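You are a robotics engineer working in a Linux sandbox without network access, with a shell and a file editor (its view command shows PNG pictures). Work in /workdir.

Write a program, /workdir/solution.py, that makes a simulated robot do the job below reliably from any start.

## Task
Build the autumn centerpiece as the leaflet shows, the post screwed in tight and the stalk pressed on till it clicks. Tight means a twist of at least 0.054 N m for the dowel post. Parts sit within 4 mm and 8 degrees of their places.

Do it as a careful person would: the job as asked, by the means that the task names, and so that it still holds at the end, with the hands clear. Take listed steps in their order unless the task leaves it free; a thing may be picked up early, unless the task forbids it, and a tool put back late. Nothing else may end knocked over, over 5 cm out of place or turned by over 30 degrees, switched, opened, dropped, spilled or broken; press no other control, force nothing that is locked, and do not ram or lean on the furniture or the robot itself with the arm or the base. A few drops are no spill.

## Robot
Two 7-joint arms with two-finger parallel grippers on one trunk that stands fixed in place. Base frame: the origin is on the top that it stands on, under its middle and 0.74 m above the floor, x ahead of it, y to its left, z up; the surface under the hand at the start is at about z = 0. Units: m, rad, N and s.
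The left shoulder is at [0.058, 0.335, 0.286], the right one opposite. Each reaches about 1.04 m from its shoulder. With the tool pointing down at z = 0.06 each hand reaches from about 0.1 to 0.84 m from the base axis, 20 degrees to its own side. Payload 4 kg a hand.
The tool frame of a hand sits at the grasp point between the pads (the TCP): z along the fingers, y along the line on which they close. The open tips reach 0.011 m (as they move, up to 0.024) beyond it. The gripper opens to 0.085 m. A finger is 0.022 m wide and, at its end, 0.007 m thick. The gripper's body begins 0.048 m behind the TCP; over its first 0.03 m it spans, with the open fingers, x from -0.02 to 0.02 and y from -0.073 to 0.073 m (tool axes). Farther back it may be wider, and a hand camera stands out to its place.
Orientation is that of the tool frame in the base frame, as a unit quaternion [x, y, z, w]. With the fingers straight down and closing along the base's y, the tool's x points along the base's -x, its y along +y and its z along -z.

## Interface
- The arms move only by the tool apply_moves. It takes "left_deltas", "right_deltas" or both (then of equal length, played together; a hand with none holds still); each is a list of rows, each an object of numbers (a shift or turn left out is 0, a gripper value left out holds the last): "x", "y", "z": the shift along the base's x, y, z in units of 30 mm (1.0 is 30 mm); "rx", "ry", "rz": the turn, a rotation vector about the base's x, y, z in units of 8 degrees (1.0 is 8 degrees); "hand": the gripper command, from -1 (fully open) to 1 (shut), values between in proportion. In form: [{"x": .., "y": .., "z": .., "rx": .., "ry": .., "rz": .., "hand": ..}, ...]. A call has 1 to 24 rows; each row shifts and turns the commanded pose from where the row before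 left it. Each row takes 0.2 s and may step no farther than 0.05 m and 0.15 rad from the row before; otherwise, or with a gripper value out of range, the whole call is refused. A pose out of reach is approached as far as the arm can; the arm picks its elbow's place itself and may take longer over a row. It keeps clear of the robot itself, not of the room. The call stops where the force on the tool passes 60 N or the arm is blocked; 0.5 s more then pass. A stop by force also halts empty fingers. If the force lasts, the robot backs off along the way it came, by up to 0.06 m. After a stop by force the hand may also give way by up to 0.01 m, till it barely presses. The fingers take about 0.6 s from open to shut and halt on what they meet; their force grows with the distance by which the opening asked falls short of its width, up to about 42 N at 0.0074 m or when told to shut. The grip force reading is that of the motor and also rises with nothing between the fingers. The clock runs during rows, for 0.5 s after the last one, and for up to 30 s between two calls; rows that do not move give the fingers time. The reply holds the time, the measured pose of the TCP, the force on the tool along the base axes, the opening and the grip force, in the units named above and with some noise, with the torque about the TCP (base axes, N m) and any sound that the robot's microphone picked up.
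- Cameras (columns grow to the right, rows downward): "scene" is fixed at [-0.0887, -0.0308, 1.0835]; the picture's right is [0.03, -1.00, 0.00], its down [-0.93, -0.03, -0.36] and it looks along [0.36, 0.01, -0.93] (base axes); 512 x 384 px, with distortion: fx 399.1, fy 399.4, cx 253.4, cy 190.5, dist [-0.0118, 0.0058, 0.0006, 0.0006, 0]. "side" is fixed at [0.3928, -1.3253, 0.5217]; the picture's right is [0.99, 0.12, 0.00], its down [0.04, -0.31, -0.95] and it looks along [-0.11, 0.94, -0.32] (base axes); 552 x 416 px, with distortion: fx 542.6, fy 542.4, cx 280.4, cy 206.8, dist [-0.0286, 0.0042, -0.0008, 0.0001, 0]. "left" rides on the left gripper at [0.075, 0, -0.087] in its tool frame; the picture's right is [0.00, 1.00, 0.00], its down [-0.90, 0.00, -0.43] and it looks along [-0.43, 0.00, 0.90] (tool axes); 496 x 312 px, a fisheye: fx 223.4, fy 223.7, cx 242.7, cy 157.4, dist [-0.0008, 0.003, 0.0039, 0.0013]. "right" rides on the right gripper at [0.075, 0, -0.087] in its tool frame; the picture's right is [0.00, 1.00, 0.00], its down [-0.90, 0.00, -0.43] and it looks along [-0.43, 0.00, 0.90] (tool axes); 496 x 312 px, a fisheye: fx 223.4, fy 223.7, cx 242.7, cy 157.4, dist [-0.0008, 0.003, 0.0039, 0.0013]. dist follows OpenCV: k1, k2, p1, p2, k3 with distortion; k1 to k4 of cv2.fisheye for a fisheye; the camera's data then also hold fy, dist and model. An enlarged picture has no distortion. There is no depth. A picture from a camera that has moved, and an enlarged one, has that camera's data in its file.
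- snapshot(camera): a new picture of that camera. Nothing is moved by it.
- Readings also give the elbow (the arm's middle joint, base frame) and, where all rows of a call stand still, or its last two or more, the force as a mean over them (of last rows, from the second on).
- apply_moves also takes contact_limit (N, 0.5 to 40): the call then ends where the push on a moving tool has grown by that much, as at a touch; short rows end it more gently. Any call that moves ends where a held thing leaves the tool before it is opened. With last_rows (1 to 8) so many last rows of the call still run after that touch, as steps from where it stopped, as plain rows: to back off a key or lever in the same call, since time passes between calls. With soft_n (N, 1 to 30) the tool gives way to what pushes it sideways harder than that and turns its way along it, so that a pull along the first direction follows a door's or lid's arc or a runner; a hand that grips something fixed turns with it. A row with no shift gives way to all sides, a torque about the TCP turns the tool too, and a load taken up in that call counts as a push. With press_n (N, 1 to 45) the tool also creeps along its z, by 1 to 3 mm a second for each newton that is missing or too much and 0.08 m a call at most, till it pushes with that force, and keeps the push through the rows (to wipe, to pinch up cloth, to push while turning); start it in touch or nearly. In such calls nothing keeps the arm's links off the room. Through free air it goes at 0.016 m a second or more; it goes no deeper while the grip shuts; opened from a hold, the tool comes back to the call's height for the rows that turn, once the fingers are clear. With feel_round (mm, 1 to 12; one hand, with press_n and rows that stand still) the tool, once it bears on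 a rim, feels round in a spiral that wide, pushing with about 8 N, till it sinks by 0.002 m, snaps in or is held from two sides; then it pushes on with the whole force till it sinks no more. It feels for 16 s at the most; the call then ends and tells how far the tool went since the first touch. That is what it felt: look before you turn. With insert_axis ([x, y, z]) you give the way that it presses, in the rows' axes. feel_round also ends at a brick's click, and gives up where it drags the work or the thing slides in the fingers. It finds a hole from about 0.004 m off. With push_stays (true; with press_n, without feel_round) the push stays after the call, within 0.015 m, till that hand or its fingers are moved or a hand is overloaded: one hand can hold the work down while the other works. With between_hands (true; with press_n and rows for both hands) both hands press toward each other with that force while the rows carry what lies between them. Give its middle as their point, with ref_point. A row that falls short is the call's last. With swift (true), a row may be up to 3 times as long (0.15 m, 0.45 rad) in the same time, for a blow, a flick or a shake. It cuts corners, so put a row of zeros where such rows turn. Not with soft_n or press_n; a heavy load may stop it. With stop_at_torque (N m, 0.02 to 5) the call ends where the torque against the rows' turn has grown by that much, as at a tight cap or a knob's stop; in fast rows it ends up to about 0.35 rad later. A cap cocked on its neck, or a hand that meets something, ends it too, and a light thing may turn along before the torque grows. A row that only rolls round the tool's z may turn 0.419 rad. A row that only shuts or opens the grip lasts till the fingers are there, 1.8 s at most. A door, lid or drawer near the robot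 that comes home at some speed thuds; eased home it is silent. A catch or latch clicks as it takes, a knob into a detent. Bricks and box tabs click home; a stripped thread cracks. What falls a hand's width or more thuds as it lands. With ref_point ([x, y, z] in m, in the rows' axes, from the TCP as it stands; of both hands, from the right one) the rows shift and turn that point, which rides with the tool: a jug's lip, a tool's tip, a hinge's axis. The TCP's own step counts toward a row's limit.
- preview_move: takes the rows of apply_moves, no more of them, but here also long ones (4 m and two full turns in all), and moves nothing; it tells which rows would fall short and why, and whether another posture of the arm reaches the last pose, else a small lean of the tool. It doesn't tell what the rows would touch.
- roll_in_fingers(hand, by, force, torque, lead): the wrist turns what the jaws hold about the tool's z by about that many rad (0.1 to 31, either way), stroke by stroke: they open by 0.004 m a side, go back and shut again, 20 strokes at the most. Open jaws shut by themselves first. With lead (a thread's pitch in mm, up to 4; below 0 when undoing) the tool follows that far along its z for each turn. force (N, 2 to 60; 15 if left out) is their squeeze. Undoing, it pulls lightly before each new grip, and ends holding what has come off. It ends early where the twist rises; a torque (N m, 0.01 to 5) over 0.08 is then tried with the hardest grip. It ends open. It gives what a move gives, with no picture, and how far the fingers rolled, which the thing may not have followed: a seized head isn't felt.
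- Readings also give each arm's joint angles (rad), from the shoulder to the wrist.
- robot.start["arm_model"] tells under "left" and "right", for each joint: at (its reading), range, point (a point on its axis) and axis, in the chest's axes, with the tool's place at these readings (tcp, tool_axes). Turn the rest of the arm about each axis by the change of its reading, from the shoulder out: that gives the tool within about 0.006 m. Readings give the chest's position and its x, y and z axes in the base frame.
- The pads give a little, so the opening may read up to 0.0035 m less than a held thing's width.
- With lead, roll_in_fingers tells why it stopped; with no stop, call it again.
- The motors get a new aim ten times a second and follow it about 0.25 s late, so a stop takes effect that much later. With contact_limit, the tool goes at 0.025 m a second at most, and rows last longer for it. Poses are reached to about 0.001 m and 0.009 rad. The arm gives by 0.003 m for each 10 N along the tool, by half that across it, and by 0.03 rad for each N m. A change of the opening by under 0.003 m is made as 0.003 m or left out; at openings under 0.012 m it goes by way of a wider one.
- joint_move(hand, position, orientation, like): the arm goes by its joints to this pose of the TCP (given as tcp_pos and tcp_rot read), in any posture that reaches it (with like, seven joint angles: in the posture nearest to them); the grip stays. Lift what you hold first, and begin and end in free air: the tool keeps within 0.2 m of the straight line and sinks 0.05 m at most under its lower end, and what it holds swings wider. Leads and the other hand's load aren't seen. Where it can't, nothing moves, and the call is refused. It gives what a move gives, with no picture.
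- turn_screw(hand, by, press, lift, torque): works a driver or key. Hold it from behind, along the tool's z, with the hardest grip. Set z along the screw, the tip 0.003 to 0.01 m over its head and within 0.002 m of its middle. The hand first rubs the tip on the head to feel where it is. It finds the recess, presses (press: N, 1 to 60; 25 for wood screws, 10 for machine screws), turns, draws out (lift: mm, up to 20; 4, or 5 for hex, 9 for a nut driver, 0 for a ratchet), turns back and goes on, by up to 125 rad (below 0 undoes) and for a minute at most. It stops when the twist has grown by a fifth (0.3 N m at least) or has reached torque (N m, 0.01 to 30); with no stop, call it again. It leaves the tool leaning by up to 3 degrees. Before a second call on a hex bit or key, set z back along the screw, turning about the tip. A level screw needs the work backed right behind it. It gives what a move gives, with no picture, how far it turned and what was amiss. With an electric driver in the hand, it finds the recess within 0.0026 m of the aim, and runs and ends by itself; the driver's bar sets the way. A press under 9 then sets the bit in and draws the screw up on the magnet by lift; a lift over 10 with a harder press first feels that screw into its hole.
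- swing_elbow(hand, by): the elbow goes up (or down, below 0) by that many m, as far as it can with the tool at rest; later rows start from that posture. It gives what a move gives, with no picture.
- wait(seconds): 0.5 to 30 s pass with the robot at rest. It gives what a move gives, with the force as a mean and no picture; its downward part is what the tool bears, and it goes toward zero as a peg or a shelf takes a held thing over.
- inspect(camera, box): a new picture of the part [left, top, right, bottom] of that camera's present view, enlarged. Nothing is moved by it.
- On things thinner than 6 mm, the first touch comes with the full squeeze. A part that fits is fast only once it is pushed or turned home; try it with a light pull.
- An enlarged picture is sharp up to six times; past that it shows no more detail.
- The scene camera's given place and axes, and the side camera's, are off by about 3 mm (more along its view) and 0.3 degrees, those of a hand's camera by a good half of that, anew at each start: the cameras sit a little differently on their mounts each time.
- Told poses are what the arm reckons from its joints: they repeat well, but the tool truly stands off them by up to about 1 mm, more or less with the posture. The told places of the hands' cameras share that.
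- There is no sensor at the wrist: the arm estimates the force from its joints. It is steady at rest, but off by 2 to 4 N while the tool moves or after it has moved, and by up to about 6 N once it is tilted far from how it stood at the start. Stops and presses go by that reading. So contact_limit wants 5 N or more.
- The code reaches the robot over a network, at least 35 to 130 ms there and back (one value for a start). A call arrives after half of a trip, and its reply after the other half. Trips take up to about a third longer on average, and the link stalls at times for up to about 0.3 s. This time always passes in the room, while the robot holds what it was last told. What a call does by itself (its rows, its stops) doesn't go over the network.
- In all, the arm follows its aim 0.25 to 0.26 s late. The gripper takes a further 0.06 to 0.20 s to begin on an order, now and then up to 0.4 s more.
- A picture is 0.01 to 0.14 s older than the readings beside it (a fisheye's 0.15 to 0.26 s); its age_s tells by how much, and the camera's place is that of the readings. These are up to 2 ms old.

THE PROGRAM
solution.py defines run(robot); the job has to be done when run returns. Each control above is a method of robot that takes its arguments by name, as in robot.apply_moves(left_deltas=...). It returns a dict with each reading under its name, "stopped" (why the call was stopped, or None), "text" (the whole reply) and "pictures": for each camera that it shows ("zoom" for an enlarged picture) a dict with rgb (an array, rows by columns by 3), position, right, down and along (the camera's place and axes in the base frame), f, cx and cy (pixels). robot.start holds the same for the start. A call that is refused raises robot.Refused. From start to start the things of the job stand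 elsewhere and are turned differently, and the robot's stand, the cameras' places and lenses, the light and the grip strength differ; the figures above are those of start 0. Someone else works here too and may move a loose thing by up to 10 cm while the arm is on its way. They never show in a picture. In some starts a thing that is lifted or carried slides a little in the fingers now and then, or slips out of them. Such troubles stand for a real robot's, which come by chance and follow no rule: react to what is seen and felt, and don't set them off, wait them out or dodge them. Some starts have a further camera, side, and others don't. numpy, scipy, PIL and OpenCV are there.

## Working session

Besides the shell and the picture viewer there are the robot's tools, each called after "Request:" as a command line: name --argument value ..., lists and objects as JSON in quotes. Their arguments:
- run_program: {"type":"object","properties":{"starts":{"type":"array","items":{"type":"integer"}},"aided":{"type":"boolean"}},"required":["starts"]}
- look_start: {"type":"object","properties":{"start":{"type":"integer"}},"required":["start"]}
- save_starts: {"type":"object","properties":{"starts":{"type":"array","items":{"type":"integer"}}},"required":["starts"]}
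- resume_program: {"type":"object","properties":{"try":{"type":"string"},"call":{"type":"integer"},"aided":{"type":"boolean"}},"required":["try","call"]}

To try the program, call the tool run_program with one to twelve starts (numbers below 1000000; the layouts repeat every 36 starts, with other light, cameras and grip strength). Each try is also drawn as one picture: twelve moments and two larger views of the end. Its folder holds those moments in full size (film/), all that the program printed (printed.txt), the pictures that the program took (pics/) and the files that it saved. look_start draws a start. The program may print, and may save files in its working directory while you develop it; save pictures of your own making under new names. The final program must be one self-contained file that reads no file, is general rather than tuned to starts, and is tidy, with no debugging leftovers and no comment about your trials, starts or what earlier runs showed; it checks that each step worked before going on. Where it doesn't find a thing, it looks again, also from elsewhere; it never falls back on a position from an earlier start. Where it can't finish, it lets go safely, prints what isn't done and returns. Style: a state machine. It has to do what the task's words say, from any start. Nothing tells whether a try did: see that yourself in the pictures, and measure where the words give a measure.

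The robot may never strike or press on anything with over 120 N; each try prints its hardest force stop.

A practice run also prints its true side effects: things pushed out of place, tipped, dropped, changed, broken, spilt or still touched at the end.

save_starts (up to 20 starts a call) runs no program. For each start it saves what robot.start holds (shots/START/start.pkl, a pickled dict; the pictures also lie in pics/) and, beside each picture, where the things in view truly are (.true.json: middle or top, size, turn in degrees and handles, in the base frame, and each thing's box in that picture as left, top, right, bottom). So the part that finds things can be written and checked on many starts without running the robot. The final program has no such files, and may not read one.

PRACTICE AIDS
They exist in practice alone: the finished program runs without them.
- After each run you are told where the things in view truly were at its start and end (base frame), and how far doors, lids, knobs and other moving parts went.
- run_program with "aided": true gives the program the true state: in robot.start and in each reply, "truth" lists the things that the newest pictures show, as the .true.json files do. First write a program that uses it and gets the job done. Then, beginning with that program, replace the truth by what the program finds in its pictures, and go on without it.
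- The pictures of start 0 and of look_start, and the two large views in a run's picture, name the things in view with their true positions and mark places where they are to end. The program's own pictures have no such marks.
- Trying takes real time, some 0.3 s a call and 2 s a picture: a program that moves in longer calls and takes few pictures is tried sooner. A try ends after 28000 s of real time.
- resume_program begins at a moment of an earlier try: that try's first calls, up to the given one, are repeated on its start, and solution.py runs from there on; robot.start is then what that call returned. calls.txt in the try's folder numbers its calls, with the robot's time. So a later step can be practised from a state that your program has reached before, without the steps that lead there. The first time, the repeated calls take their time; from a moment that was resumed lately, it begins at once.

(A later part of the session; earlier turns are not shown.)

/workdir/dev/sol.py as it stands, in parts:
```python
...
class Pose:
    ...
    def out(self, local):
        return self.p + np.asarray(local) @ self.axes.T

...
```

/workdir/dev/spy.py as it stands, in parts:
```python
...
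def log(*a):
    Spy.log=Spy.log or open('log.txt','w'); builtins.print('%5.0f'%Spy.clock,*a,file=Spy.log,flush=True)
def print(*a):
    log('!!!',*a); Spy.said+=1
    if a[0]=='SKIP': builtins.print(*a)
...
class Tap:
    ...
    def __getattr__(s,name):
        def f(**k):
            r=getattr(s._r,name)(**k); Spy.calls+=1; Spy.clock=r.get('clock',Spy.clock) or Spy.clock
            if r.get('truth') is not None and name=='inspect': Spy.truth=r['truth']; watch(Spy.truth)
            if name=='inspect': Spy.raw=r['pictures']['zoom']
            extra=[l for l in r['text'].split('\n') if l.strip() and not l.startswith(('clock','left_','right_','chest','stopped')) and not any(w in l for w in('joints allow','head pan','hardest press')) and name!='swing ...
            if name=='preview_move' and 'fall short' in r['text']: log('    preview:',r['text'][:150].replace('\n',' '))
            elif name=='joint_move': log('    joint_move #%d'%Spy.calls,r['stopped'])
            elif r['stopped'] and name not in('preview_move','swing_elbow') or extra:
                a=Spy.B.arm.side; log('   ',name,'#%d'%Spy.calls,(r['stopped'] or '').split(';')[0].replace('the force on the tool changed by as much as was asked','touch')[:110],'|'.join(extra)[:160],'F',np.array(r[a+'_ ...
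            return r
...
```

Request:
run_program --starts '[1,2,3,4,5,6,7,8,10,11,12,13]' --aided true

```text
start 1: the program ran to its end; ended at 1323 s after 741 calls; force stops 0; side effects: none; picture: runs/022_start1/film.png
truly, at the start (base frame, m): centerpiece plank middle [0.35, -0.132, 0.016], turned 67.0 degrees; large wooden leaf middle [0.345, 0.141, 0.021], turned -90.0 degrees; orange wooden pumpkin middle [0.079, 0.075, 0.021], turned 15.0 degrees; small wooden leaf middle [0.347, -0.371, 0.021], turned -90.0 degrees; lilac wooden pumpkin middle [0.249, -0.384, 0.027], turned -126.0 degrees; cream wooden pumpkin middle [0.421, 0.076, 0.023], turned 103.0 degrees; candle holder middle [0.165, 0.065, 0.016], turned -168.0 degrees; dinner candle middle [0.445, 0.252, 0.063], turned -90.0 degrees; pegged pine cone middle [0.347, 0.252, 0.044], turned -90.0 degrees; candle holder middle [0.362, -0.529, 0.025], turned 125.0 degrees; dinner candle middle [0.445, -0.48, 0.063], turned -90.0 degrees; pegged pine cone middle [0.425, -0.347, 0.044], turned 110.0 degrees; red silk dahlia middle [0.255, 0.252, 0.04], turned -90.0 degrees; yellow silk dahlia middle [0.106, -0.47, 0.031], turned 157.0 degrees; pink silk dahlia middle [0.249, -0.524, 0.04], turned -66.0 degrees; dowel post middle [0.445, 0.18, 0.078], turned -90.0 degrees
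truly, at the end (base frame, m): centerpiece plank middle [0.35, -0.132, 0.016], turned 67.0 degrees; large wooden leaf middle [0.337, -0.125, 0.033], turned -112.0 degrees; orange wooden pumpkin middle [0.335, -0.126, 0.057], turned 58.0 degrees; small wooden leaf middle [0.336, -0.125, 0.08], turned -114.0 degrees; lilac wooden pumpkin middle [0.336, -0.125, 0.1], turned 9.0 degrees; cream wooden pumpkin middle [0.337, -0.126, 0.132], turned 42.0 degrees; candle holder middle [0.4, -0.014, 0.037], turned -125.0 degrees; dinner candle middle [0.399, -0.013, 0.089], turned -128.0 degrees; pegged pine cone middle [0.349, -0.053, 0.048], turned 74.0 degrees; candle holder middle [0.3, -0.25, 0.037], turned 169.0 degrees; dinner candle middle [0.3, -0.249, 0.089], turned -38.0 degrees; pegged pine cone middle [0.292, -0.185, 0.048], turned -63.0 degrees; red silk dahlia middle [0.363, -0.203, 0.046], turned 172.0 degrees; yellow silk dahlia middle [0.393, -0.15, 0.046], turned -151.0 degrees; pink silk dahlia middle [0.41, -0.092, 0.046], turned 83.0 degrees; dowel post middle [0.336, -0.126, 0.09], turned -121.0 degrees

start 2: the program ran to its end; ended at 1426 s after 814 calls; force stops 0; side effects: none; picture: runs/022_start2/film.png
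truly, at the start (base frame, m): centerpiece plank middle [0.282, 0.016, 0.016], turned -98.0 degrees; large wooden leaf middle [0.345, 0.291, 0.021], turned -90.0 degrees; orange wooden pumpkin middle [0.243, 0.243, 0.03], turned 86.0 degrees; small wooden leaf middle [0.347, -0.221, 0.021], turned -90.0 degrees; lilac wooden pumpkin middle [0.093, -0.167, 0.018], turned -104.0 degrees; cream wooden pumpkin middle [0.392, 0.38, 0.023], turned -17.0 degrees; candle holder middle [0.252, 0.33, 0.025], turned -90.0 degrees; dinner candle middle [0.445, 0.402, 0.063], turned -90.0 degrees; pegged pine cone middle [0.318, 0.408, 0.044], turned -19.0 degrees; candle holder middle [0.518, -0.37, 0.017], turned 91.0 degrees; dinner candle middle [0.445, -0.33, 0.063], turned -90.0 degrees; pegged pine cone middle [0.412, -0.264, 0.044], turned -155.0 degrees; red silk dahlia middle [0.141, 0.207, 0.031], turned 148.0 degrees; yellow silk dahlia middle [0.146, -0.387, 0.031], turned 158.0 degrees; pink silk dahlia middle [0.178, -0.281, 0.031], turned -82.0 degrees; dowel post middle [0.445, 0.33, 0.078], turned -90.0 degrees
truly, at the end (base frame, m): centerpiece plank middle [0.282, 0.016, 0.016], turned -98.0 degrees; large wooden leaf middle [0.296, 0.013, 0.033], turned 82.0 degrees; orange wooden pumpkin middle [0.296, 0.015, 0.057], turned 34.0 degrees; small wooden leaf middle [0.297, 0.014, 0.08], turned -98.0 degrees; lilac wooden pumpkin middle [0.296, 0.015, 0.1], turned -91.0 degrees; cream wooden pumpkin middle [0.297, 0.014, 0.132], turned -60.0 degrees; candle holder middle [0.299, 0.143, 0.037], turned -134.0 degrees; dinner candle middle [0.299, 0.143, 0.089], turned -127.0 degrees; pegged pine cone middle [0.323, 0.083, 0.048], turned 70.0 degrees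; candle holder middle [0.265, -0.11, 0.037], turned 107.0 degrees; dinner candle middle [0.265, -0.11, 0.089], turned -35.0 degrees; pegged pine cone middle [0.304, -0.06, 0.048], turned -53.0 degrees; red silk dahlia middle [0.25, 0.081, 0.046], turned -112.0 degrees; yellow silk dahlia middle [0.235, 0.023, 0.046], turned -15.0 degrees; pink silk dahlia middle [0.234, -0.038, 0.046], turned -165.0 degrees; dowel post middle [0.297, 0.014, 0.09], turned -148.0 degrees

start 3: the program ran to its end; ended at 1339 s after 763 calls; force stops 0; side effects: none; picture: runs/022_start3/film.png
truly, at the start (base frame, m): centerpiece plank middle [0.305, -0.094, 0.016], turned 4.0 degrees; large wooden leaf middle [0.345, 0.191, 0.021], turned -90.0 degrees; orange wooden pumpkin middle [0.258, 0.16, 0.03], turned -90.0 degrees; small wooden leaf middle [0.347, -0.321, 0.021], turned -90.0 degrees; lilac wooden pumpkin middle [0.227, -0.298, 0.027], turned 27.0 degrees; cream wooden pumpkin middle [0.377, 0.076, 0.014], turned -75.0 degrees; candle holder middle [0.086, 0.132, 0.016], turned -153.0 degrees; dinner candle middle [0.445, 0.302, 0.063], turned -90.0 degrees; pegged pine cone middle [0.381, 0.305, 0.044], turned -27.0 degrees; candle holder middle [0.396, -0.465, 0.025], turned -16.0 degrees; dinner candle middle [0.445, -0.43, 0.063], turned -90.0 degrees; pegged pine cone middle [0.435, -0.299, 0.044], turned -12.0 degrees; red silk dahlia middle [0.255, 0.302, 0.04], turned -90.0 degrees; yellow silk dahlia middle [0.113, -0.424, 0.031], turned -71.0 degrees; pink silk dahlia middle [0.241, -0.486, 0.04], turned 100.0 degrees; dowel post middle [0.445, 0.23, 0.078], turned -90.0 degrees
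truly, at the end (base frame, m): centerpiece plank middle [0.305, -0.094, 0.016], turned 4.0 degrees; large wooden leaf middle [0.305, -0.079, 0.033], turned -176.0 degrees; orange wooden pumpkin middle [0.303, -0.08, 0.057], turned -94.0 degrees; small wooden leaf middle [0.304, -0.079, 0.08], turned -176.0 degrees; lilac wooden pumpkin middle [0.304, -0.079, 0.1], turned 14.0 degrees; cream wooden pumpkin middle [0.304, -0.079, 0.132], turned -94.0 degrees; candle holder middle [0.432, -0.086, 0.037], turned -154.0 degrees; dinner candle middle [0.445, 0.302, 0.063], turned -90.0 degrees; pegged pine cone middle [0.374, -0.057, 0.048], turned 4.0 degrees; candle holder middle [0.177, -0.103, 0.037], turned 152.0 degrees; dinner candle middle [0.432, -0.087, 0.089], turned 100.0 degrees; pegged pine cone middle [0.231, -0.067, 0.048], turned 48.0 degrees; red silk dahlia middle [0.246, -0.139, 0.046], turned 124.0 degrees; yellow silk dahlia middle [0.308, -0.141, 0.046], turned -82.0 degrees; pink silk dahlia middle [0.368, -0.13, 0.046], turned 155.0 degrees; dowel post middle [0.304, -0.079, 0.09], turned -116.0 degrees
SKIP candle at holder left

start 4: the program ran to its end; ended at 7583 s after 3239 calls; force stops 0; side effects: none; picture: runs/022_start4/film.png
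truly, at the start (base frame, m): centerpiece plank middle [0.226, -0.03, 0.016], turned -94.0 degrees; large wooden leaf middle [0.295, 0.241, 0.021], turned -90.0 degrees; orange wooden pumpkin middle [0.126, 0.196, 0.021], turned -119.0 degrees; small wooden leaf middle [0.297, -0.271, 0.021], turned -90.0 degrees; lilac wooden pumpkin middle [0.053, -0.218, 0.018], turned -72.0 degrees; cream wooden pumpkin middle [0.434, 0.228, 0.023], turned 116.0 degrees; candle holder middle [0.031, 0.168, 0.016], turned -89.0 degrees; dinner candle middle [0.395, 0.352, 0.063], turned -90.0 degrees; pegged pine cone middle [0.282, 0.384, 0.044], turned -91.0 degrees; candle holder middle [0.241, -0.272, 0.025], turned 96.0 degrees; dinner candle middle [0.395, -0.38, 0.063], turned -90.0 degrees; pegged pine cone middle [0.404, -0.317, 0.044], turned 62.0 degrees; red silk dahlia middle [0.209, 0.329, 0.04], turned -42.0 degrees; yellow silk dahlia middle [0.062, -0.478, 0.031], turned -49.0 degrees; pink silk dahlia middle [0.199, -0.432, 0.04], turned 4.0 degrees; dowel post middle [0.395, 0.28, 0.078], turned -90.0 degrees
truly, at the end (base frame, m): centerpiece plank middle [0.227, -0.031, 0.016], turned -94.0 degrees; large wooden leaf middle [0.241, -0.033, 0.033], turned 85.0 degrees; orange wooden pumpkin middle [0.242, -0.032, 0.057], turned 157.0 degrees; small wooden leaf middle [0.242, -0.032, 0.08], turned -92.0 degrees; lilac wooden pumpkin middle [0.241, -0.032, 0.1], turned -75.0 degrees; cream wooden pumpkin middle [0.242, -0.033, 0.132], turned 82.0 degrees; candle holder middle [0.236, 0.097, 0.037], turned -3.0 degrees; dinner candle middle [0.237, 0.096, 0.089], turned -131.0 degrees; pegged pine cone middle [0.263, 0.038, 0.048], turned 33.0 degrees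; candle holder middle [0.218, -0.158, 0.037], turned 121.0 degrees; dinner candle middle [0.218, -0.158, 0.089], turned -4.0 degrees; pegged pine cone middle [0.254, -0.106, 0.048], turned 11.0 degrees; red silk dahlia middle [0.191, 0.032, 0.046], turned 14.0 degrees; yellow silk dahlia middle [0.18, -0.027, 0.046], turned -150.0 degrees; pink silk dahlia middle [0.183, -0.089, 0.046], turned 180.0 degrees; dowel post middle [0.242, -0.032, 0.09], turned -128.0 degrees

start 5: the program ran to its end; ended at 1361 s after 791 calls; force stops 0; side effects: none; picture: runs/022_start5/film.png
truly, at the start (base frame, m): centerpiece plank middle [0.275, -0.075, 0.016], turned -90.0 degrees; large wooden leaf middle [0.345, 0.191, 0.021], turned -90.0 degrees; orange wooden pumpkin middle [0.119, 0.135, 0.021], turned 85.0 degrees; small wooden leaf middle [0.347, -0.321, 0.021], turned -90.0 degrees; lilac wooden pumpkin middle [0.149, -0.262, 0.018], turned 141.0 degrees; cream wooden pumpkin middle [0.431, 0.183, 0.023], turned 85.0 degrees; candle holder middle [0.247, 0.108, 0.02], turned 174.0 degrees; dinner candle middle [0.445, 0.302, 0.063], turned -90.0 degrees; pegged pine cone middle [0.347, 0.302, 0.044], turned -90.0 degrees; candle holder middle [0.521, -0.401, 0.017], turned -88.0 degrees; dinner candle middle [0.445, -0.43, 0.063], turned -90.0 degrees; pegged pine cone middle [0.26, -0.279, 0.044], turned -19.0 degrees; red silk dahlia middle [0.255, 0.302, 0.04], turned -90.0 degrees; yellow silk dahlia middle [0.18, -0.37, 0.031], turned -112.0 degrees; pink silk dahlia middle [0.134, -0.465, 0.031], turned -16.0 degrees; dowel post middle [0.445, 0.23, 0.078], turned -90.0 degrees
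truly, at the end (base frame, m): centerpiece plank middle [0.275, -0.075, 0.016], turned -90.0 degrees; large wooden leaf middle [0.29, -0.076, 0.033], turned 90.0 degrees; orange wooden pumpkin middle [0.291, -0.076, 0.057], turned -133.0 degrees; small wooden leaf middle [0.29, -0.075, 0.08], turned -90.0 degrees; lilac wooden pumpkin middle [0.29, -0.075, 0.1], turned -164.0 degrees; cream wooden pumpkin middle [0.29, -0.076, 0.132], turned 53.0 degrees; candle holder middle [0.276, 0.053, 0.037], turned 154.0 degrees; dinner candle middle [0.276, 0.053, 0.089], turned -120.0 degrees; pegged pine cone middle [0.307, -0.003, 0.048], turned 68.0 degrees; candle holder middle [0.276, -0.203, 0.037], turned 137.0 degrees; dinner candle middle [0.276, -0.202, 0.089], turned -59.0 degrees; pegged pine cone middle [0.308, -0.147, 0.048], turned -146.0 degrees; red silk dahlia middle [0.235, -0.015, 0.046], turned -13.0 degrees; yellow silk dahlia middle [0.228, -0.075, 0.046], turned 68.0 degrees; pink silk dahlia middle [0.236, -0.136, 0.046], turned -8.0 degrees; dowel post middle [0.29, -0.075, 0.09], turned -140.0 degrees

start 6: the program ran to its end; ended at 1415 s after 818 calls; force stops 0; side effects: none; picture: runs/022_start6/film.png
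truly, at the start (base frame, m): centerpiece plank middle [0.309, -0.019, 0.016], turned 44.0 degrees; large wooden leaf middle [0.345, 0.241, 0.021], turned -90.0 degrees; orange wooden pumpkin middle [0.258, 0.21, 0.03], turned -90.0 degrees; small wooden leaf middle [0.347, -0.271, 0.021], turned -90.0 degrees; lilac wooden pumpkin middle [0.139, -0.261, 0.018], turned 161.0 degrees; cream wooden pumpkin middle [0.41, 0.22, 0.023], turned 15.0 degrees; candle holder middle [0.108, 0.172, 0.016], turned -8.0 degrees; dinner candle middle [0.445, 0.352, 0.063], turned -90.0 degrees; pegged pine cone middle [0.518, 0.376, 0.035], turned -1.0 degrees; candle holder middle [0.384, -0.371, 0.025], turned -100.0 degrees; dinner candle middle [0.445, -0.38, 0.063], turned -90.0 degrees; pegged pine cone middle [0.473, -0.287, 0.044], turned -130.0 degrees; red silk dahlia middle [0.255, 0.352, 0.04], turned -90.0 degrees; yellow silk dahlia middle [0.211, -0.351, 0.04], turned 18.0 degrees; pink silk dahlia middle [0.061, -0.459, 0.031], turned 136.0 degrees; dowel post middle [0.445, 0.28, 0.078], turned -90.0 degrees
truly, at the end (base frame, m): centerpiece plank middle [0.309, -0.02, 0.016], turned 44.0 degrees; large wooden leaf middle [0.3, -0.008, 0.033], turned -137.0 degrees; orange wooden pumpkin middle [0.299, -0.009, 0.057], turned -125.0 degrees; small wooden leaf middle [0.299, -0.008, 0.08], turned -138.0 degrees; lilac wooden pumpkin middle [0.298, -0.009, 0.1], turned 158.0 degrees; cream wooden pumpkin middle [0.299, -0.009, 0.132], turned -32.0 degrees; candle holder middle [0.402, 0.069, 0.037], turned 80.0 degrees; dinner candle middle [0.402, 0.068, 0.089], turned -144.0 degrees; pegged pine cone middle [0.337, 0.035, 0.052], turned -11.0 degrees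; candle holder middle [0.217, -0.107, 0.037], turned -3.0 degrees; dinner candle middle [0.217, -0.107, 0.089], turned -17.0 degrees; pegged pine cone middle [0.235, -0.046, 0.048], turned -9.0 degrees; red silk dahlia middle [0.293, -0.091, 0.046], turned 164.0 degrees; yellow silk dahlia middle [0.342, -0.054, 0.046], turned -29.0 degrees; pink silk dahlia middle [0.38, -0.007, 0.046], turned -113.0 degrees; dowel post middle [0.299, -0.009, 0.09], turned -121.0 degrees

start 7: the program ran to its end; ended at 1263 s after 719 calls; force stops 0; side effects: none; picture: runs/022_start7/film.png
truly, at the start (base frame, m): centerpiece plank middle [0.295, 0.125, 0.016], turned -154.0 degrees; large wooden leaf middle [0.345, 0.391, 0.021], turned -90.0 degrees; orange wooden pumpkin middle [0.258, 0.36, 0.03], turned -90.0 degrees; small wooden leaf middle [0.347, -0.121, 0.021], turned -90.0 degrees; lilac wooden pumpkin middle [0.105, -0.093, 0.018], turned -44.0 degrees; cream wooden pumpkin middle [0.45, 0.306, 0.017], turned 27.0 degrees; candle holder middle [0.171, 0.371, 0.016], turned -170.0 degrees; dinner candle middle [0.445, 0.502, 0.063], turned -90.0 degrees; pegged pine cone middle [0.347, 0.502, 0.044], turned -90.0 degrees; candle holder middle [0.377, -0.28, 0.025], turned -17.0 degrees; dinner candle middle [0.445, -0.23, 0.063], turned -90.0 degrees; pegged pine cone middle [0.424, -0.101, 0.044], turned -25.0 degrees; red silk dahlia middle [0.26, 0.452, 0.04], turned -21.0 degrees; yellow silk dahlia middle [0.112, -0.239, 0.031], turned 16.0 degrees; pink silk dahlia middle [0.211, -0.322, 0.031], turned 100.0 degrees; dowel post middle [0.445, 0.43, 0.078], turned -90.0 degrees
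truly, at the end (base frame, m): centerpiece plank middle [0.295, 0.124, 0.016], turned -154.0 degrees; large wooden leaf middle [0.304, 0.111, 0.033], turned -154.0 degrees; orange wooden pumpkin middle [0.302, 0.11, 0.057], turned -34.0 degrees; small wooden leaf middle [0.303, 0.111, 0.08], turned -155.0 degrees; lilac wooden pumpkin middle [0.302, 0.111, 0.1], turned -24.0 degrees; cream wooden pumpkin middle [0.302, 0.111, 0.132], turned -40.0 degrees; candle holder middle [0.411, 0.181, 0.037], turned -122.0 degrees; dinner candle middle [0.411, 0.181, 0.089], turned -139.0 degrees; pegged pine cone middle [0.374, 0.127, 0.048], turned -41.0 degrees; candle holder middle [0.18, 0.068, 0.037], turned -146.0 degrees; dinner candle middle [0.18, 0.069, 0.089], turned -49.0 degrees; pegged pine cone middle [0.244, 0.064, 0.048], turned 62.0 degrees; red silk dahlia middle [0.332, 0.187, 0.046], turned -17.0 degrees; yellow silk dahlia middle [0.274, 0.166, 0.046], turned 87.0 degrees; pink silk dahlia middle [0.224, 0.134, 0.046], turned -91.0 degrees; dowel post middle [0.302, 0.111, 0.09], turned -132.0 degrees

start 8: the program ran to its end; ended at 1162 s after 681 calls; force stops 0; side effects: none; picture: runs/022_start8/film.png
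truly, at the start (base frame, m): centerpiece plank middle [0.3, -0.07, 0.016], turned -77.0 degrees; large wooden leaf middle [0.295, 0.191, 0.021], turned -90.0 degrees; orange wooden pumpkin middle [0.208, 0.16, 0.03], turned -90.0 degrees; small wooden leaf middle [0.297, -0.321, 0.021], turned -90.0 degrees; lilac wooden pumpkin middle [0.166, -0.304, 0.027], turned -94.0 degrees; cream wooden pumpkin middle [0.42, 0.174, 0.023], turned -156.0 degrees; candle holder middle [0.202, 0.23, 0.025], turned -90.0 degrees; dinner candle middle [0.395, 0.302, 0.063], turned -90.0 degrees; pegged pine cone middle [0.326, 0.285, 0.044], turned -10.0 degrees; candle holder middle [0.295, -0.458, 0.025], turned -90.0 degrees; dinner candle middle [0.395, -0.43, 0.063], turned -90.0 degrees; pegged pine cone middle [0.443, -0.495, 0.035], turned 124.0 degrees; red silk dahlia middle [0.042, 0.132, 0.031], turned -113.0 degrees; yellow silk dahlia middle [0.137, -0.44, 0.031], turned 124.0 degrees; pink silk dahlia middle [0.202, -0.455, 0.04], turned -90.0 degrees; dowel post middle [0.395, 0.23, 0.078], turned -90.0 degrees
truly, at the end (base frame, m): centerpiece plank middle [0.3, -0.07, 0.016], turned -77.0 degrees; large wooden leaf middle [0.314, -0.066, 0.033], turned -75.0 degrees; orange wooden pumpkin middle [0.315, -0.067, 0.057], turned -177.0 degrees; small wooden leaf middle [0.315, -0.066, 0.08], turned -74.0 degrees; lilac wooden pumpkin middle [0.315, -0.067, 0.1], turned -5.0 degrees; cream wooden pumpkin middle [0.315, -0.067, 0.132], turned 143.0 degrees; candle holder middle [0.271, 0.054, 0.037], turned -86.0 degrees; dinner candle middle [0.271, 0.054, 0.089], turned -107.0 degrees; pegged pine cone middle [0.315, 0.008, 0.048], turned 55.0 degrees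; candle holder middle [0.33, -0.195, 0.037], turned -137.0 degrees; dinner candle middle [0.329, -0.195, 0.089], turned -41.0 degrees; pegged pine cone middle [0.348, -0.133, 0.048], turned 113.0 degrees; red silk dahlia middle [0.248, -0.021, 0.046], turned 118.0 degrees; yellow silk dahlia middle [0.255, -0.081, 0.046], turned -36.0 degrees; pink silk dahlia middle [0.276, -0.138, 0.046], turned -114.0 degrees; dowel post middle [0.315, -0.066, 0.09], turned -159.0 degrees

start 10: the program ran to its end; ended at 1198 s after 694 calls; force stops 0; side effects: none; picture: runs/022_start10/film.png
truly, at the start (base frame, m): centerpiece plank middle [0.243, -0.075, 0.016], turned 128.0 degrees; large wooden leaf middle [0.345, 0.191, 0.021], turned -90.0 degrees; orange wooden pumpkin middle [0.226, 0.148, 0.03], turned -145.0 degrees; small wooden leaf middle [0.347, -0.321, 0.021], turned -90.0 degrees; lilac wooden pumpkin middle [0.214, -0.296, 0.027], turned 112.0 degrees; cream wooden pumpkin middle [0.466, 0.169, 0.023], turned -171.0 degrees; candle holder middle [0.115, 0.2, 0.016], turned 133.0 degrees; dinner candle middle [0.445, 0.302, 0.063], turned -90.0 degrees; pegged pine cone middle [0.347, 0.302, 0.044], turned -90.0 degrees; candle holder middle [0.287, -0.334, 0.025], turned -140.0 degrees; dinner candle middle [0.445, -0.43, 0.063], turned -90.0 degrees; pegged pine cone middle [0.479, -0.498, 0.035], turned 42.0 degrees; red silk dahlia middle [0.255, 0.302, 0.04], turned -90.0 degrees; yellow silk dahlia middle [0.153, -0.528, 0.031], turned 91.0 degrees; pink silk dahlia middle [0.125, -0.4, 0.031], turned 172.0 degrees; dowel post middle [0.445, 0.23, 0.078], turned -90.0 degrees
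truly, at the end (base frame, m): centerpiece plank middle [0.243, -0.075, 0.016], turned 128.0 degrees; large wooden leaf middle [0.23, -0.084, 0.033], turned -52.0 degrees; orange wooden pumpkin middle [0.232, -0.085, 0.057], turned 4.0 degrees; small wooden leaf middle [0.23, -0.084, 0.08], turned -52.0 degrees; lilac wooden pumpkin middle [0.231, -0.084, 0.1], turned -114.0 degrees; cream wooden pumpkin middle [0.231, -0.084, 0.132], turned 174.0 degrees; candle holder middle [0.164, 0.025, 0.037], turned -122.0 degrees; dinner candle middle [0.164, 0.025, 0.089], turned -164.0 degrees; pegged pine cone middle [0.173, -0.039, 0.048], turned 114.0 degrees; candle holder middle [0.322, -0.175, 0.037], turned 176.0 degrees; dinner candle middle [0.322, -0.175, 0.089], turned -36.0 degrees; pegged pine cone middle [0.263, -0.152, 0.048], turned 65.0 degrees; red silk dahlia middle [0.312, -0.097, 0.046], turned -104.0 degrees; yellow silk dahlia middle [0.279, -0.046, 0.046], turned -171.0 degrees; pink silk dahlia middle [0.237, -0.004, 0.046], turned -29.0 degrees; dowel post middle [0.231, -0.084, 0.09], turned -148.0 degrees

start 11: the program ran to its end; ended at 1329 s after 796 calls; force stops 0; side effects: none; picture: runs/022_start11/film.png
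truly, at the start (base frame, m): centerpiece plank middle [0.268, -0.001, 0.016], turned -36.0 degrees; large wooden leaf middle [0.345, 0.291, 0.021], turned -90.0 degrees; orange wooden pumpkin middle [0.25, 0.324, 0.03], turned -98.0 degrees; small wooden leaf middle [0.347, -0.221, 0.021], turned -90.0 degrees; lilac wooden pumpkin middle [0.055, -0.207, 0.018], turned 149.0 degrees; cream wooden pumpkin middle [0.419, 0.282, 0.023], turned -134.0 degrees; candle holder middle [0.251, 0.431, 0.025], turned -70.0 degrees; dinner candle middle [0.445, 0.402, 0.063], turned -90.0 degrees; pegged pine cone middle [0.317, 0.421, 0.044], turned -104.0 degrees; candle holder middle [0.438, -0.423, 0.017], turned 0.0 degrees; dinner candle middle [0.445, -0.33, 0.063], turned -90.0 degrees; pegged pine cone middle [0.499, -0.356, 0.035], turned -96.0 degrees; red silk dahlia middle [0.146, 0.253, 0.031], turned 141.0 degrees; yellow silk dahlia middle [0.252, -0.28, 0.04], turned -90.0 degrees; pink silk dahlia middle [0.212, -0.353, 0.04], turned 174.0 degrees; dowel post middle [0.445, 0.33, 0.078], turned -90.0 degrees
truly, at the end (base frame, m): centerpiece plank middle [0.268, 0.0, 0.016], turned -36.0 degrees; large wooden leaf middle [0.277, 0.013, 0.034], turned -36.0 degrees; orange wooden pumpkin middle [0.277, 0.013, 0.057], turned -89.0 degrees; small wooden leaf middle [0.276, 0.013, 0.08], turned -36.0 degrees; lilac wooden pumpkin middle [0.277, 0.011, 0.1], turned -76.0 degrees; cream wooden pumpkin middle [0.278, 0.012, 0.132], turned -164.0 degrees; candle holder middle [0.165, 0.076, 0.037], turned -10.0 degrees; dinner candle middle [0.165, 0.076, 0.089], turned -178.0 degrees; pegged pine cone middle [0.229, 0.068, 0.048], turned 123.0 degrees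; candle holder middle [0.372, -0.076, 0.037], turned 137.0 degrees; dinner candle middle [0.372, -0.076, 0.089], turned -36.0 degrees; pegged pine cone middle [0.345, -0.017, 0.048], turned -117.0 degrees; red silk dahlia middle [0.195, 0.003, 0.046], turned 52.0 degrees; yellow silk dahlia middle [0.239, -0.038, 0.046], turned 99.0 degrees; pink silk dahlia middle [0.293, -0.068, 0.046], turned 130.0 degrees; dowel post middle [0.277, 0.012, 0.09], turned -146.0 degrees
SKIP stalk at post

start 12: the program ran to its end; ended at 685 s after 495 calls; force stops 0; side effects: none; picture: runs/022_start12/film.png
truly, at the start (base frame, m): centerpiece plank middle [0.25, -0.111, 0.016], turned 160.0 degrees; large wooden leaf middle [0.295, 0.141, 0.021], turned -90.0 degrees; orange wooden pumpkin middle [0.075, 0.073, 0.021], turned 175.0 degrees; small wooden leaf middle [0.297, -0.371, 0.021], turned -90.0 degrees; lilac wooden pumpkin middle [0.165, -0.326, 0.027], turned 57.0 degrees; cream wooden pumpkin middle [0.371, 0.079, 0.023], turned -14.0 degrees; candle holder middle [0.201, 0.145, 0.025], turned 145.0 degrees; dinner candle middle [0.395, 0.252, 0.063], turned -90.0 degrees; pegged pine cone middle [0.34, 0.278, 0.044], turned -143.0 degrees; candle holder middle [0.277, -0.513, 0.025], turned -176.0 degrees; dinner candle middle [0.395, -0.48, 0.063], turned -90.0 degrees; pegged pine cone middle [0.603, -0.408, 0.021], turned 85.0 degrees; red silk dahlia middle [0.096, 0.158, 0.031], turned 55.0 degrees; yellow silk dahlia middle [0.069, -0.427, 0.031], turned 72.0 degrees; pink silk dahlia middle [0.162, -0.506, 0.04], turned -21.0 degrees; dowel post middle [0.395, 0.18, 0.078], turned -90.0 degrees
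truly, at the end (base frame, m): centerpiece plank middle [0.25, -0.111, 0.016], turned 160.0 degrees; large wooden leaf middle [0.246, -0.125, 0.034], turned 162.0 degrees; orange wooden pumpkin middle [-0.003, 0.115, 0.021], turned 172.0 degrees; small wooden leaf middle [0.297, -0.371, 0.021], turned -90.0 degrees; lilac wooden pumpkin middle [0.165, -0.326, 0.027], turned 57.0 degrees; cream wooden pumpkin middle [0.371, 0.079, 0.023], turned -14.0 degrees; candle holder middle [0.201, 0.145, 0.025], turned 145.0 degrees; dinner candle middle [0.395, 0.252, 0.063], turned -90.0 degrees; pegged pine cone middle [0.34, 0.278, 0.044], turned -143.0 degrees; candle holder middle [0.277, -0.513, 0.025], turned -176.0 degrees; dinner candle middle [0.395, -0.48, 0.063], turned -90.0 degrees; pegged pine cone middle [0.603, -0.408, 0.021], turned 85.0 degrees; red silk dahlia middle [0.089, 0.143, 0.013], turned 137.0 degrees; yellow silk dahlia middle [0.069, -0.427, 0.031], turned 72.0 degrees; pink silk dahlia middle [0.162, -0.506, 0.04], turned -21.0 degrees; dowel post middle [0.245, -0.125, 0.09], turned -140.0 degrees
SKIP orange pumpkin at post
SKIP small leaf at post
SKIP lilac pumpkin at post
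SKIP cream pumpkin at post
SKIP stalk at post
SKIP cone at cone left
SKIP cone at cone right
SKIP holder at holder left
SKIP holder at holder right
SKIP yellow dahlia at dahlia middle
SKIP red dahlia at dahlia left
SKIP pink dahlia at dahlia right
SKIP candle at holder left
SKIP candle at holder right

start 13: the program ran to its end; ended at 1212 s after 716 calls; force stops 0; side effects: none; picture: runs/022_start13/film.png
truly, at the start (base frame, m): centerpiece plank middle [0.301, 0.018, 0.016], turned 132.0 degrees; large wooden leaf middle [0.345, 0.291, 0.021], turned -90.0 degrees; orange wooden pumpkin middle [0.258, 0.26, 0.03], turned -90.0 degrees; small wooden leaf middle [0.342, -0.215, 0.021], turned -89.0 degrees; lilac wooden pumpkin middle [0.192, -0.198, 0.022], turned -65.0 degrees; cream wooden pumpkin middle [0.433, 0.225, 0.023], turned 164.0 degrees; candle holder middle [0.252, 0.33, 0.025], turned -90.0 degrees; dinner candle middle [0.445, 0.402, 0.063], turned -90.0 degrees; pegged pine cone middle [0.347, 0.402, 0.044], turned -90.0 degrees; candle holder middle [0.379, -0.365, 0.025], turned 12.0 degrees; dinner candle middle [0.441, -0.323, 0.063], turned -89.0 degrees; pegged pine cone middle [0.435, -0.228, 0.044], turned -89.0 degrees; red silk dahlia middle [0.152, 0.224, 0.031], turned 158.0 degrees; yellow silk dahlia middle [0.243, -0.314, 0.04], turned -91.0 degrees; pink silk dahlia middle [0.173, -0.448, 0.031], turned 152.0 degrees; dowel post middle [0.445, 0.33, 0.078], turned -90.0 degrees
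truly, at the end (base frame, m): centerpiece plank middle [0.301, 0.018, 0.016], turned 132.0 degrees; large wooden leaf middle [0.288, 0.008, 0.033], turned -48.0 degrees; orange wooden pumpkin middle [0.289, 0.007, 0.057], turned -79.0 degrees; small wooden leaf middle [0.289, 0.008, 0.08], turned -49.0 degrees; lilac wooden pumpkin middle [0.289, 0.008, 0.1], turned -125.0 degrees; cream wooden pumpkin middle [0.29, 0.007, 0.132], turned 168.0 degrees; candle holder middle [0.215, 0.112, 0.037], turned -175.0 degrees; dinner candle middle [0.214, 0.112, 0.089], turned -145.0 degrees; pegged pine cone middle [0.229, 0.05, 0.048], turned 177.0 degrees; candle holder middle [0.387, -0.077, 0.037], turned 66.0 degrees; dinner candle middle [0.387, -0.077, 0.089], turned -47.0 degrees; pegged pine cone middle [0.326, -0.057, 0.048], turned 133.0 degrees; red silk dahlia middle [0.371, 0.0, 0.046], turned -175.0 degrees; yellow silk dahlia middle [0.335, 0.049, 0.046], turned -57.0 degrees; pink silk dahlia middle [0.29, 0.089, 0.046], turned -46.0 degrees; dowel post middle [0.289, 0.007, 0.09], turned -142.0 degrees
```

```bash
cd /workdir && python3 dev/sum.py 022
```

```text
# 1 1323 END 0 real 2150
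    orange | locate: the left arm fell short by 0.094 m
    stalk | carry: cannot be brought to its place in thi
# 2 1426 END 0 real 2341
    cone right | ~cone x3; grasp: has moved; locate: is not where it was; insert: STOP: touch; carry: cannot be brought to its place in thi
# 3 1339 END 0 real 2238
    candle left | lower: sticks on its way down x5; SKIP candle at holder left
    candle right | ~candle
# 4 7583 END 0 real 10253
    cone right | ~cone x103; grasp: has moved x2; locate: is not where it was
# 5 1361 END 0 real 2282
    stalk | carry: STOP: the held thing left the tool
    dahlia middle | insert: does not go in
# 6 1415 END 0 real 2359
    stalk | carry: is not where it was; resurvey: the right arm fell short by 0.178 
    cone left | carry: cannot be brought to its place in thi; ~cone
    cone right | carry: cannot be brought to its place in thi; ~cone; grasp: STOP: touch
# 7 1263 END 0 real 2053
    orange | grasp: has moved
# 8 1162 END 0 real 2026
# 10 1198 END 0 real 1974
    orange | ~pumpkin; grasp: has moved; locate: is not where it was
# 11 1329 END 0 real 2175
    large leaf | carry: cannot be brought to its place in thi; ~leaf
    lilac | ~pumpkin; grasp: has moved; locate: is not where it was
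    stalk | carry: is not where it was; resurvey: the right arm fell short by 0.154 ; carry: cannot be brought to its place in thi x2; locate: is not where it was; SKIP stalk at post
# 12 685 END 0 real 1225
    orange | locate: the left arm fell short by 0.105 m; ~pumpkin; grasp: the fingers missed the orange pumpkin; ~dahlia; locate: is not where it was; plan: the left arm fell short by 0.235 m x2; SKIP orange pumpkin at post
    small leaf | locate: the left arm fell short by 0.252 m x5; SKIP small leaf at post
    lilac | locate: the left arm fell short by 0.252 m x5; SKIP lilac pumpkin at post
    cream | locate: the left arm fell short by 0.252 m x5; SKIP cream pumpkin at post
    stalk | locate: the left arm fell short by 0.252 m x5; SKIP stalk at post
    cone left | locate: the left arm fell short by 0.252 m x5; SKIP cone at cone left
    cone right | locate: the left arm fell short by 0.252 m x5; SKIP cone at cone right
    holder left | locate: the left arm fell short by 0.252 m x5; SKIP holder at holder left
    holder right | locate: the left arm fell short by 0.252 m x5; SKIP holder at holder right
    dahlia middle | locate: the left arm fell short by 0.252 m x5; SKIP yellow dahlia at dahlia middle
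    dahlia left | locate: the left arm fell short by 0.252 m x5; SKIP red dahlia at dahlia left
    dahlia right | locate: the left arm fell short by 0.252 m x5; SKIP pink dahlia at dahlia right
    candle left | locate: the left arm fell short by 0.252 m x5; SKIP candle at holder left
    candle right | locate: the left arm fell short by 0.252 m x5; SKIP candle at holder right; finish: the left arm fell short by 0.252 m x8
# 13 1212 END 0 real 2042
    holder left | ~holder; grasp: has moved; locate: is not where it was
```

```bash
cd /workdir && cat > dev/st.py <<'E'
# python3 dev/st.py 022_start4 'cone right' [maxlines] : the log of one step
import sys
n=int(sys.argv[3]) if len(sys.argv)>3 else 60; skip=int(sys.argv[4]) if len(sys.argv)>4 else 0
on=False; out=[]
for l in open(f'/workdir/runs/{sys.argv[1]}/log.txt'):
    t=l[6:].strip()
    if t.startswith('=='): on=sys.argv[2] in t
    if on: out.append(' '.join(l.split())[:170].replace('the force on the tool changed by as much as was asked','touch'))
print('\n'.join(out[skip:skip+n]))
E
python3 dev/st.py 022_start4 'cone right' 60; echo; python3 dev/st.py 022_start4 'cone right' 3000 | tail -25
```

```text
696 == cone at cone right #358 real 1348
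715 locate cone pics [94, 95] 1.27(1.24)+0.97 err [-1.0 0.9 0.6] tilt 0/0
715 plan right tilt 30 price 0.0 w 42 cost 0.1+1.8 open 57 drop 0 #370
724 apply_moves #371 heard: thud F [ 1.6 -0.5 0.6] z 103.3
724 ~~ moved pegged pine cone [ 404.0 -317.0 44.0] -> [ 305.0 -342.0 30.0] tilt 0 99 yaw 62.0 109.0
724 FAILED cone pics [97] 0.31(0.31)+0.00 err [91.7 29.7 14.4] tilt 0/99
724 !!! grasp: the cone has moved
724 recover #372
727 == cone at cone right #374 real 1386
734 FAILED cone pics [98] 0.85(0.85)+0.57 err [-8.7 7.9 14.9] tilt 0/99
734 !!! locate: the cone is not where it was
734 recover #380
740 == cone at cone right #382 real 1403
746 locate cone pics [101, 102] 1.37(1.36)+0.85 err [-0.7 1.2 -0.2] tilt 98/99
773 preview: left hand would fall short: row 24 (row 24: the arm would meet the other arm; short by 0.014 m and 0.0 rad; no clear posture reaches the last pose fro
773 plan right stopover tilt 105 price 5.0 w 42 cost 5.5+1.2 open 57 drop 0 #393
790 load d[-0.4 -0.6 -0.4] 0.9deg cone pics [105] 1.28(1.28)+0.52 err [-0.5 0.4 -0.2] tilt 98/99
802 load d[ 0.0 0.0 -0.0] 0.3deg cone pics [106] 1.18(1.18)+0.66 err [ 0.5 0.1 -0.4] tilt 85/87
802 set_down #407
806 apply_moves #409 stopped in row 7 (right hand): touch F [-0.7 -0.6 0.3] z 32.9
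806 leave #409
808 == cone at cone right #411 real 1514
812 ~~ moved pegged pine cone [ 375.0 -140.0 41.0] -> [ 379.0 -143.0 21.0] tilt 87 99 yaw -95.0 -81.0
814 locate cone pics [107, 108] 1.35(1.33)+0.92 err [-0.4 1.3 -0.2] tilt 100/99
814 plan right stopover tilt -90 price 5.1 w 42 cost 5.3+0.4 open 57 drop 0 #419
866 load d[ 0.0 -0.4 -0.8] 1.1deg cone pics [111] 1.19(1.19)+0.93 err [-0.1 -0.2 -1.4] tilt 100/99
870 load d[ 0.3 -0.0 -0.1] 0.4deg cone pics [112] 1.19(1.19)+0.93 err [ 0.5 -0.3 -1.0] tilt 85/84
870 set_down #431
873 leave #433
876 == cone at cone right #435 real 1678
881 ~~ moved pegged pine cone [376.0 -60.0 42.0] -> [381.0 -59.0 21.0] tilt 84 99 yaw -96.0 -81.0
884 locate cone pics [113, 114] 1.31(1.31)+0.94 err [1.2 0.2 0.2] tilt 100/99
884 plan right stopover tilt -90 price 5.1 w 42 cost 5.3+0.6 open 57 drop 0 #444
918 load d[ 0.3 -0.0 0.2] 0.1deg cone pics [117] 1.18(1.18)+0.96 err [ 1.0 -0.0 0.4] tilt 100/99
922 load d[ 0.1 0.0 -0.1] 0.3deg cone pics [118] 1.21(1.21)+0.93 err [2.0 0.1 0.2] tilt 85/85
922 set_down #454
926 apply_moves #456 stopped in row 7 (right hand): touch F [ 0.4 0.7 -0.1] z 34.7
926 leave #456
928 == cone at cone right #458 real 1764
935 ~~ moved pegged pine cone [ 374.0 -140.0 41.0] -> [ 379.0 -144.0 21.0] tilt 85 99 yaw -97.0 -85.0
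938 locate cone pics [119, 120] 1.27(1.27)+0.93 err [ 0.8 0.5 -0.6] tilt 100/99
938 plan right stopover tilt -90 price 5.1 w 42 cost 5.3+0.4 open 57 drop 0 #468
983 load d[ 0.0 -0.0 -0.4] 0.4deg cone pics [123] 1.19(1.19)+0.94 err [0.7 0.5 0.0] tilt 100/99
987 load d[0.1 0.0 0.2] 0.1deg cone pics [124] 1.17(1.17)+0.94 err [ 1.2 0.0 -0.6] tilt 85/84
987 set_down #478
990 apply_moves #480 stopped in row 8 (right hand): touch F [-1.6 0.6 -0.6] z 34.0
990 leave #480
993 == cone at cone right #482 real 1894
997 ~~ moved pegged pine cone [374.0 -60.0 41.0] -> [380.0 -59.0 21.0] tilt 84 99 yaw -96.0 -81.0
999 locate cone pics [125, 126] 1.27(1.27)+0.94 err [ 0.4 -0.2 -0.9] tilt 100/99
999 plan right stopover tilt -90 price 5.1 w 42 cost 5.4+0.6 open 57 drop 0 #490
1031 load d[ 0.0 0.0 -0.4] 0.3deg cone pics [129] 1.18(1.18)+0.95 err [ 0.8 0.6 -1.0] tilt 100/99
1035 load d[ 0.1 0.0 -0.0] 0.1deg cone pics [130] 1.17(1.17)+0.92 err [ 0.9 0.2 -1.2] tilt 85/84
1035 set_down #500
1038 apply_moves #502 stopped in row 7 (right hand): touch F [-1.1 1.0 0.0] z 33.8
1038 leave #502
1040 == cone at cone right #504 real 1970
1046 ~~ moved pegged pine cone [ 375.0 -140.0 42.0] -> [ 381.0 -143.0 21.0] tilt 84 99 yaw -98.0 -83.0
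1048 locate cone pics [131, 132] 1.26(1.25)+0.93 err [ 0.3 -0.0 -0.5] tilt 99/99
1048 plan right stopover tilt -90 price 5.1 w 42 cost 5.4+0.4 open 57 drop 0 #513

6964 load d[-0.1 -0.2 0.1] 1.1deg cone pics [710] 1.17(1.17)+0.87 err [-0.2 0.4 -0.2] tilt 84/85
6964 set_down #2873
6967 apply_moves #2875 stopped in row 7 (right hand): touch F [ 1.7 -2.3 1.7] z 33.6
6967 leave #2875
6969 == cone at cone right #2877 real 9647
6973 ~~ moved pegged pine cone [ 375.0 -140.0 41.0] -> [ 386.0 -143.0 23.0] tilt 85 116 yaw -96.0 -69.0
6976 locate cone pics [711, 712] 1.35(1.34)+0.82 err [-0.5 0.8 -0.2] tilt 115/116
6976 plan right stopover tilt -105 price 5.0 w 42 cost 5.2+1.0 open 57 drop 0 #2885
7014 load d[-0.1 -0.0 -0.3] 0.1deg cone pics [715] 1.23(1.23)+0.90 err [ 0.3 0.4 -0.8] tilt 115/116
7024 load d[ 0.4 0.0 -0.2] 0.6deg cone pics [716] 1.23(1.23)+0.93 err [ 0.3 0.6 -0.4] tilt 86/85
7024 set_down #2901
7026 apply_moves #2903 stopped in row 8 (right hand): touch F [-0.2 -3.7 2.6] z 33.6
7026 leave #2903
7029 == cone at cone right #2905 real 9706
7036 ~~ moved pegged pine cone [375.0 -61.0 41.0] -> [379.0 -62.0 21.0] tilt 85 99 yaw -96.0 -82.0
7038 locate cone pics [717, 718] 1.26(1.24)+0.92 err [ 0.5 -0.6 -0.1] tilt 98/99
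7038 plan right tilt 65 price 9.2 w 42 cost 13.4+1.8 open 57 drop 0 #2915
7078 load d[ 0.6 -0.6 0.0] 0.6deg cone pics [721] 1.23(1.23)+0.93 err [-0.4 -0.5 0.1] tilt 98/99
7096 guide plank pics [722, 723] 0.91(0.70)+0.48 err [-1.5 -0.1 -1.1] tilt 0/0
7096 load d[-0.2 0.0 0.3] 0.7deg cone pics [724] 1.16(1.16)+0.81 err [-0.3 -0.0 -0.8] tilt 1/2
7101 load d[ 0.3 -0.2 -0.2] 0.3deg cone pics [725] 1.11(1.11)+0.81 err [-0.2 0.0 -0.5] tilt 0/2
7101 guide plank pics [722, 723, 725] 0.94(0.70)+0.47 err [-1.7 -0.2 -1.1] tilt 0/0
7106 insert foot z 22.7 F [-2.3 -0.1 -3.0] w 41.6 #2944
7109 lower foot z 12.2 F [-2.2 -1.1 2.4] w 41.6 #2946
7112 check cone pics [726] 1.02(1.02)+0.91 err [ 0.4 1.2 -0.8] tilt 0/0
```

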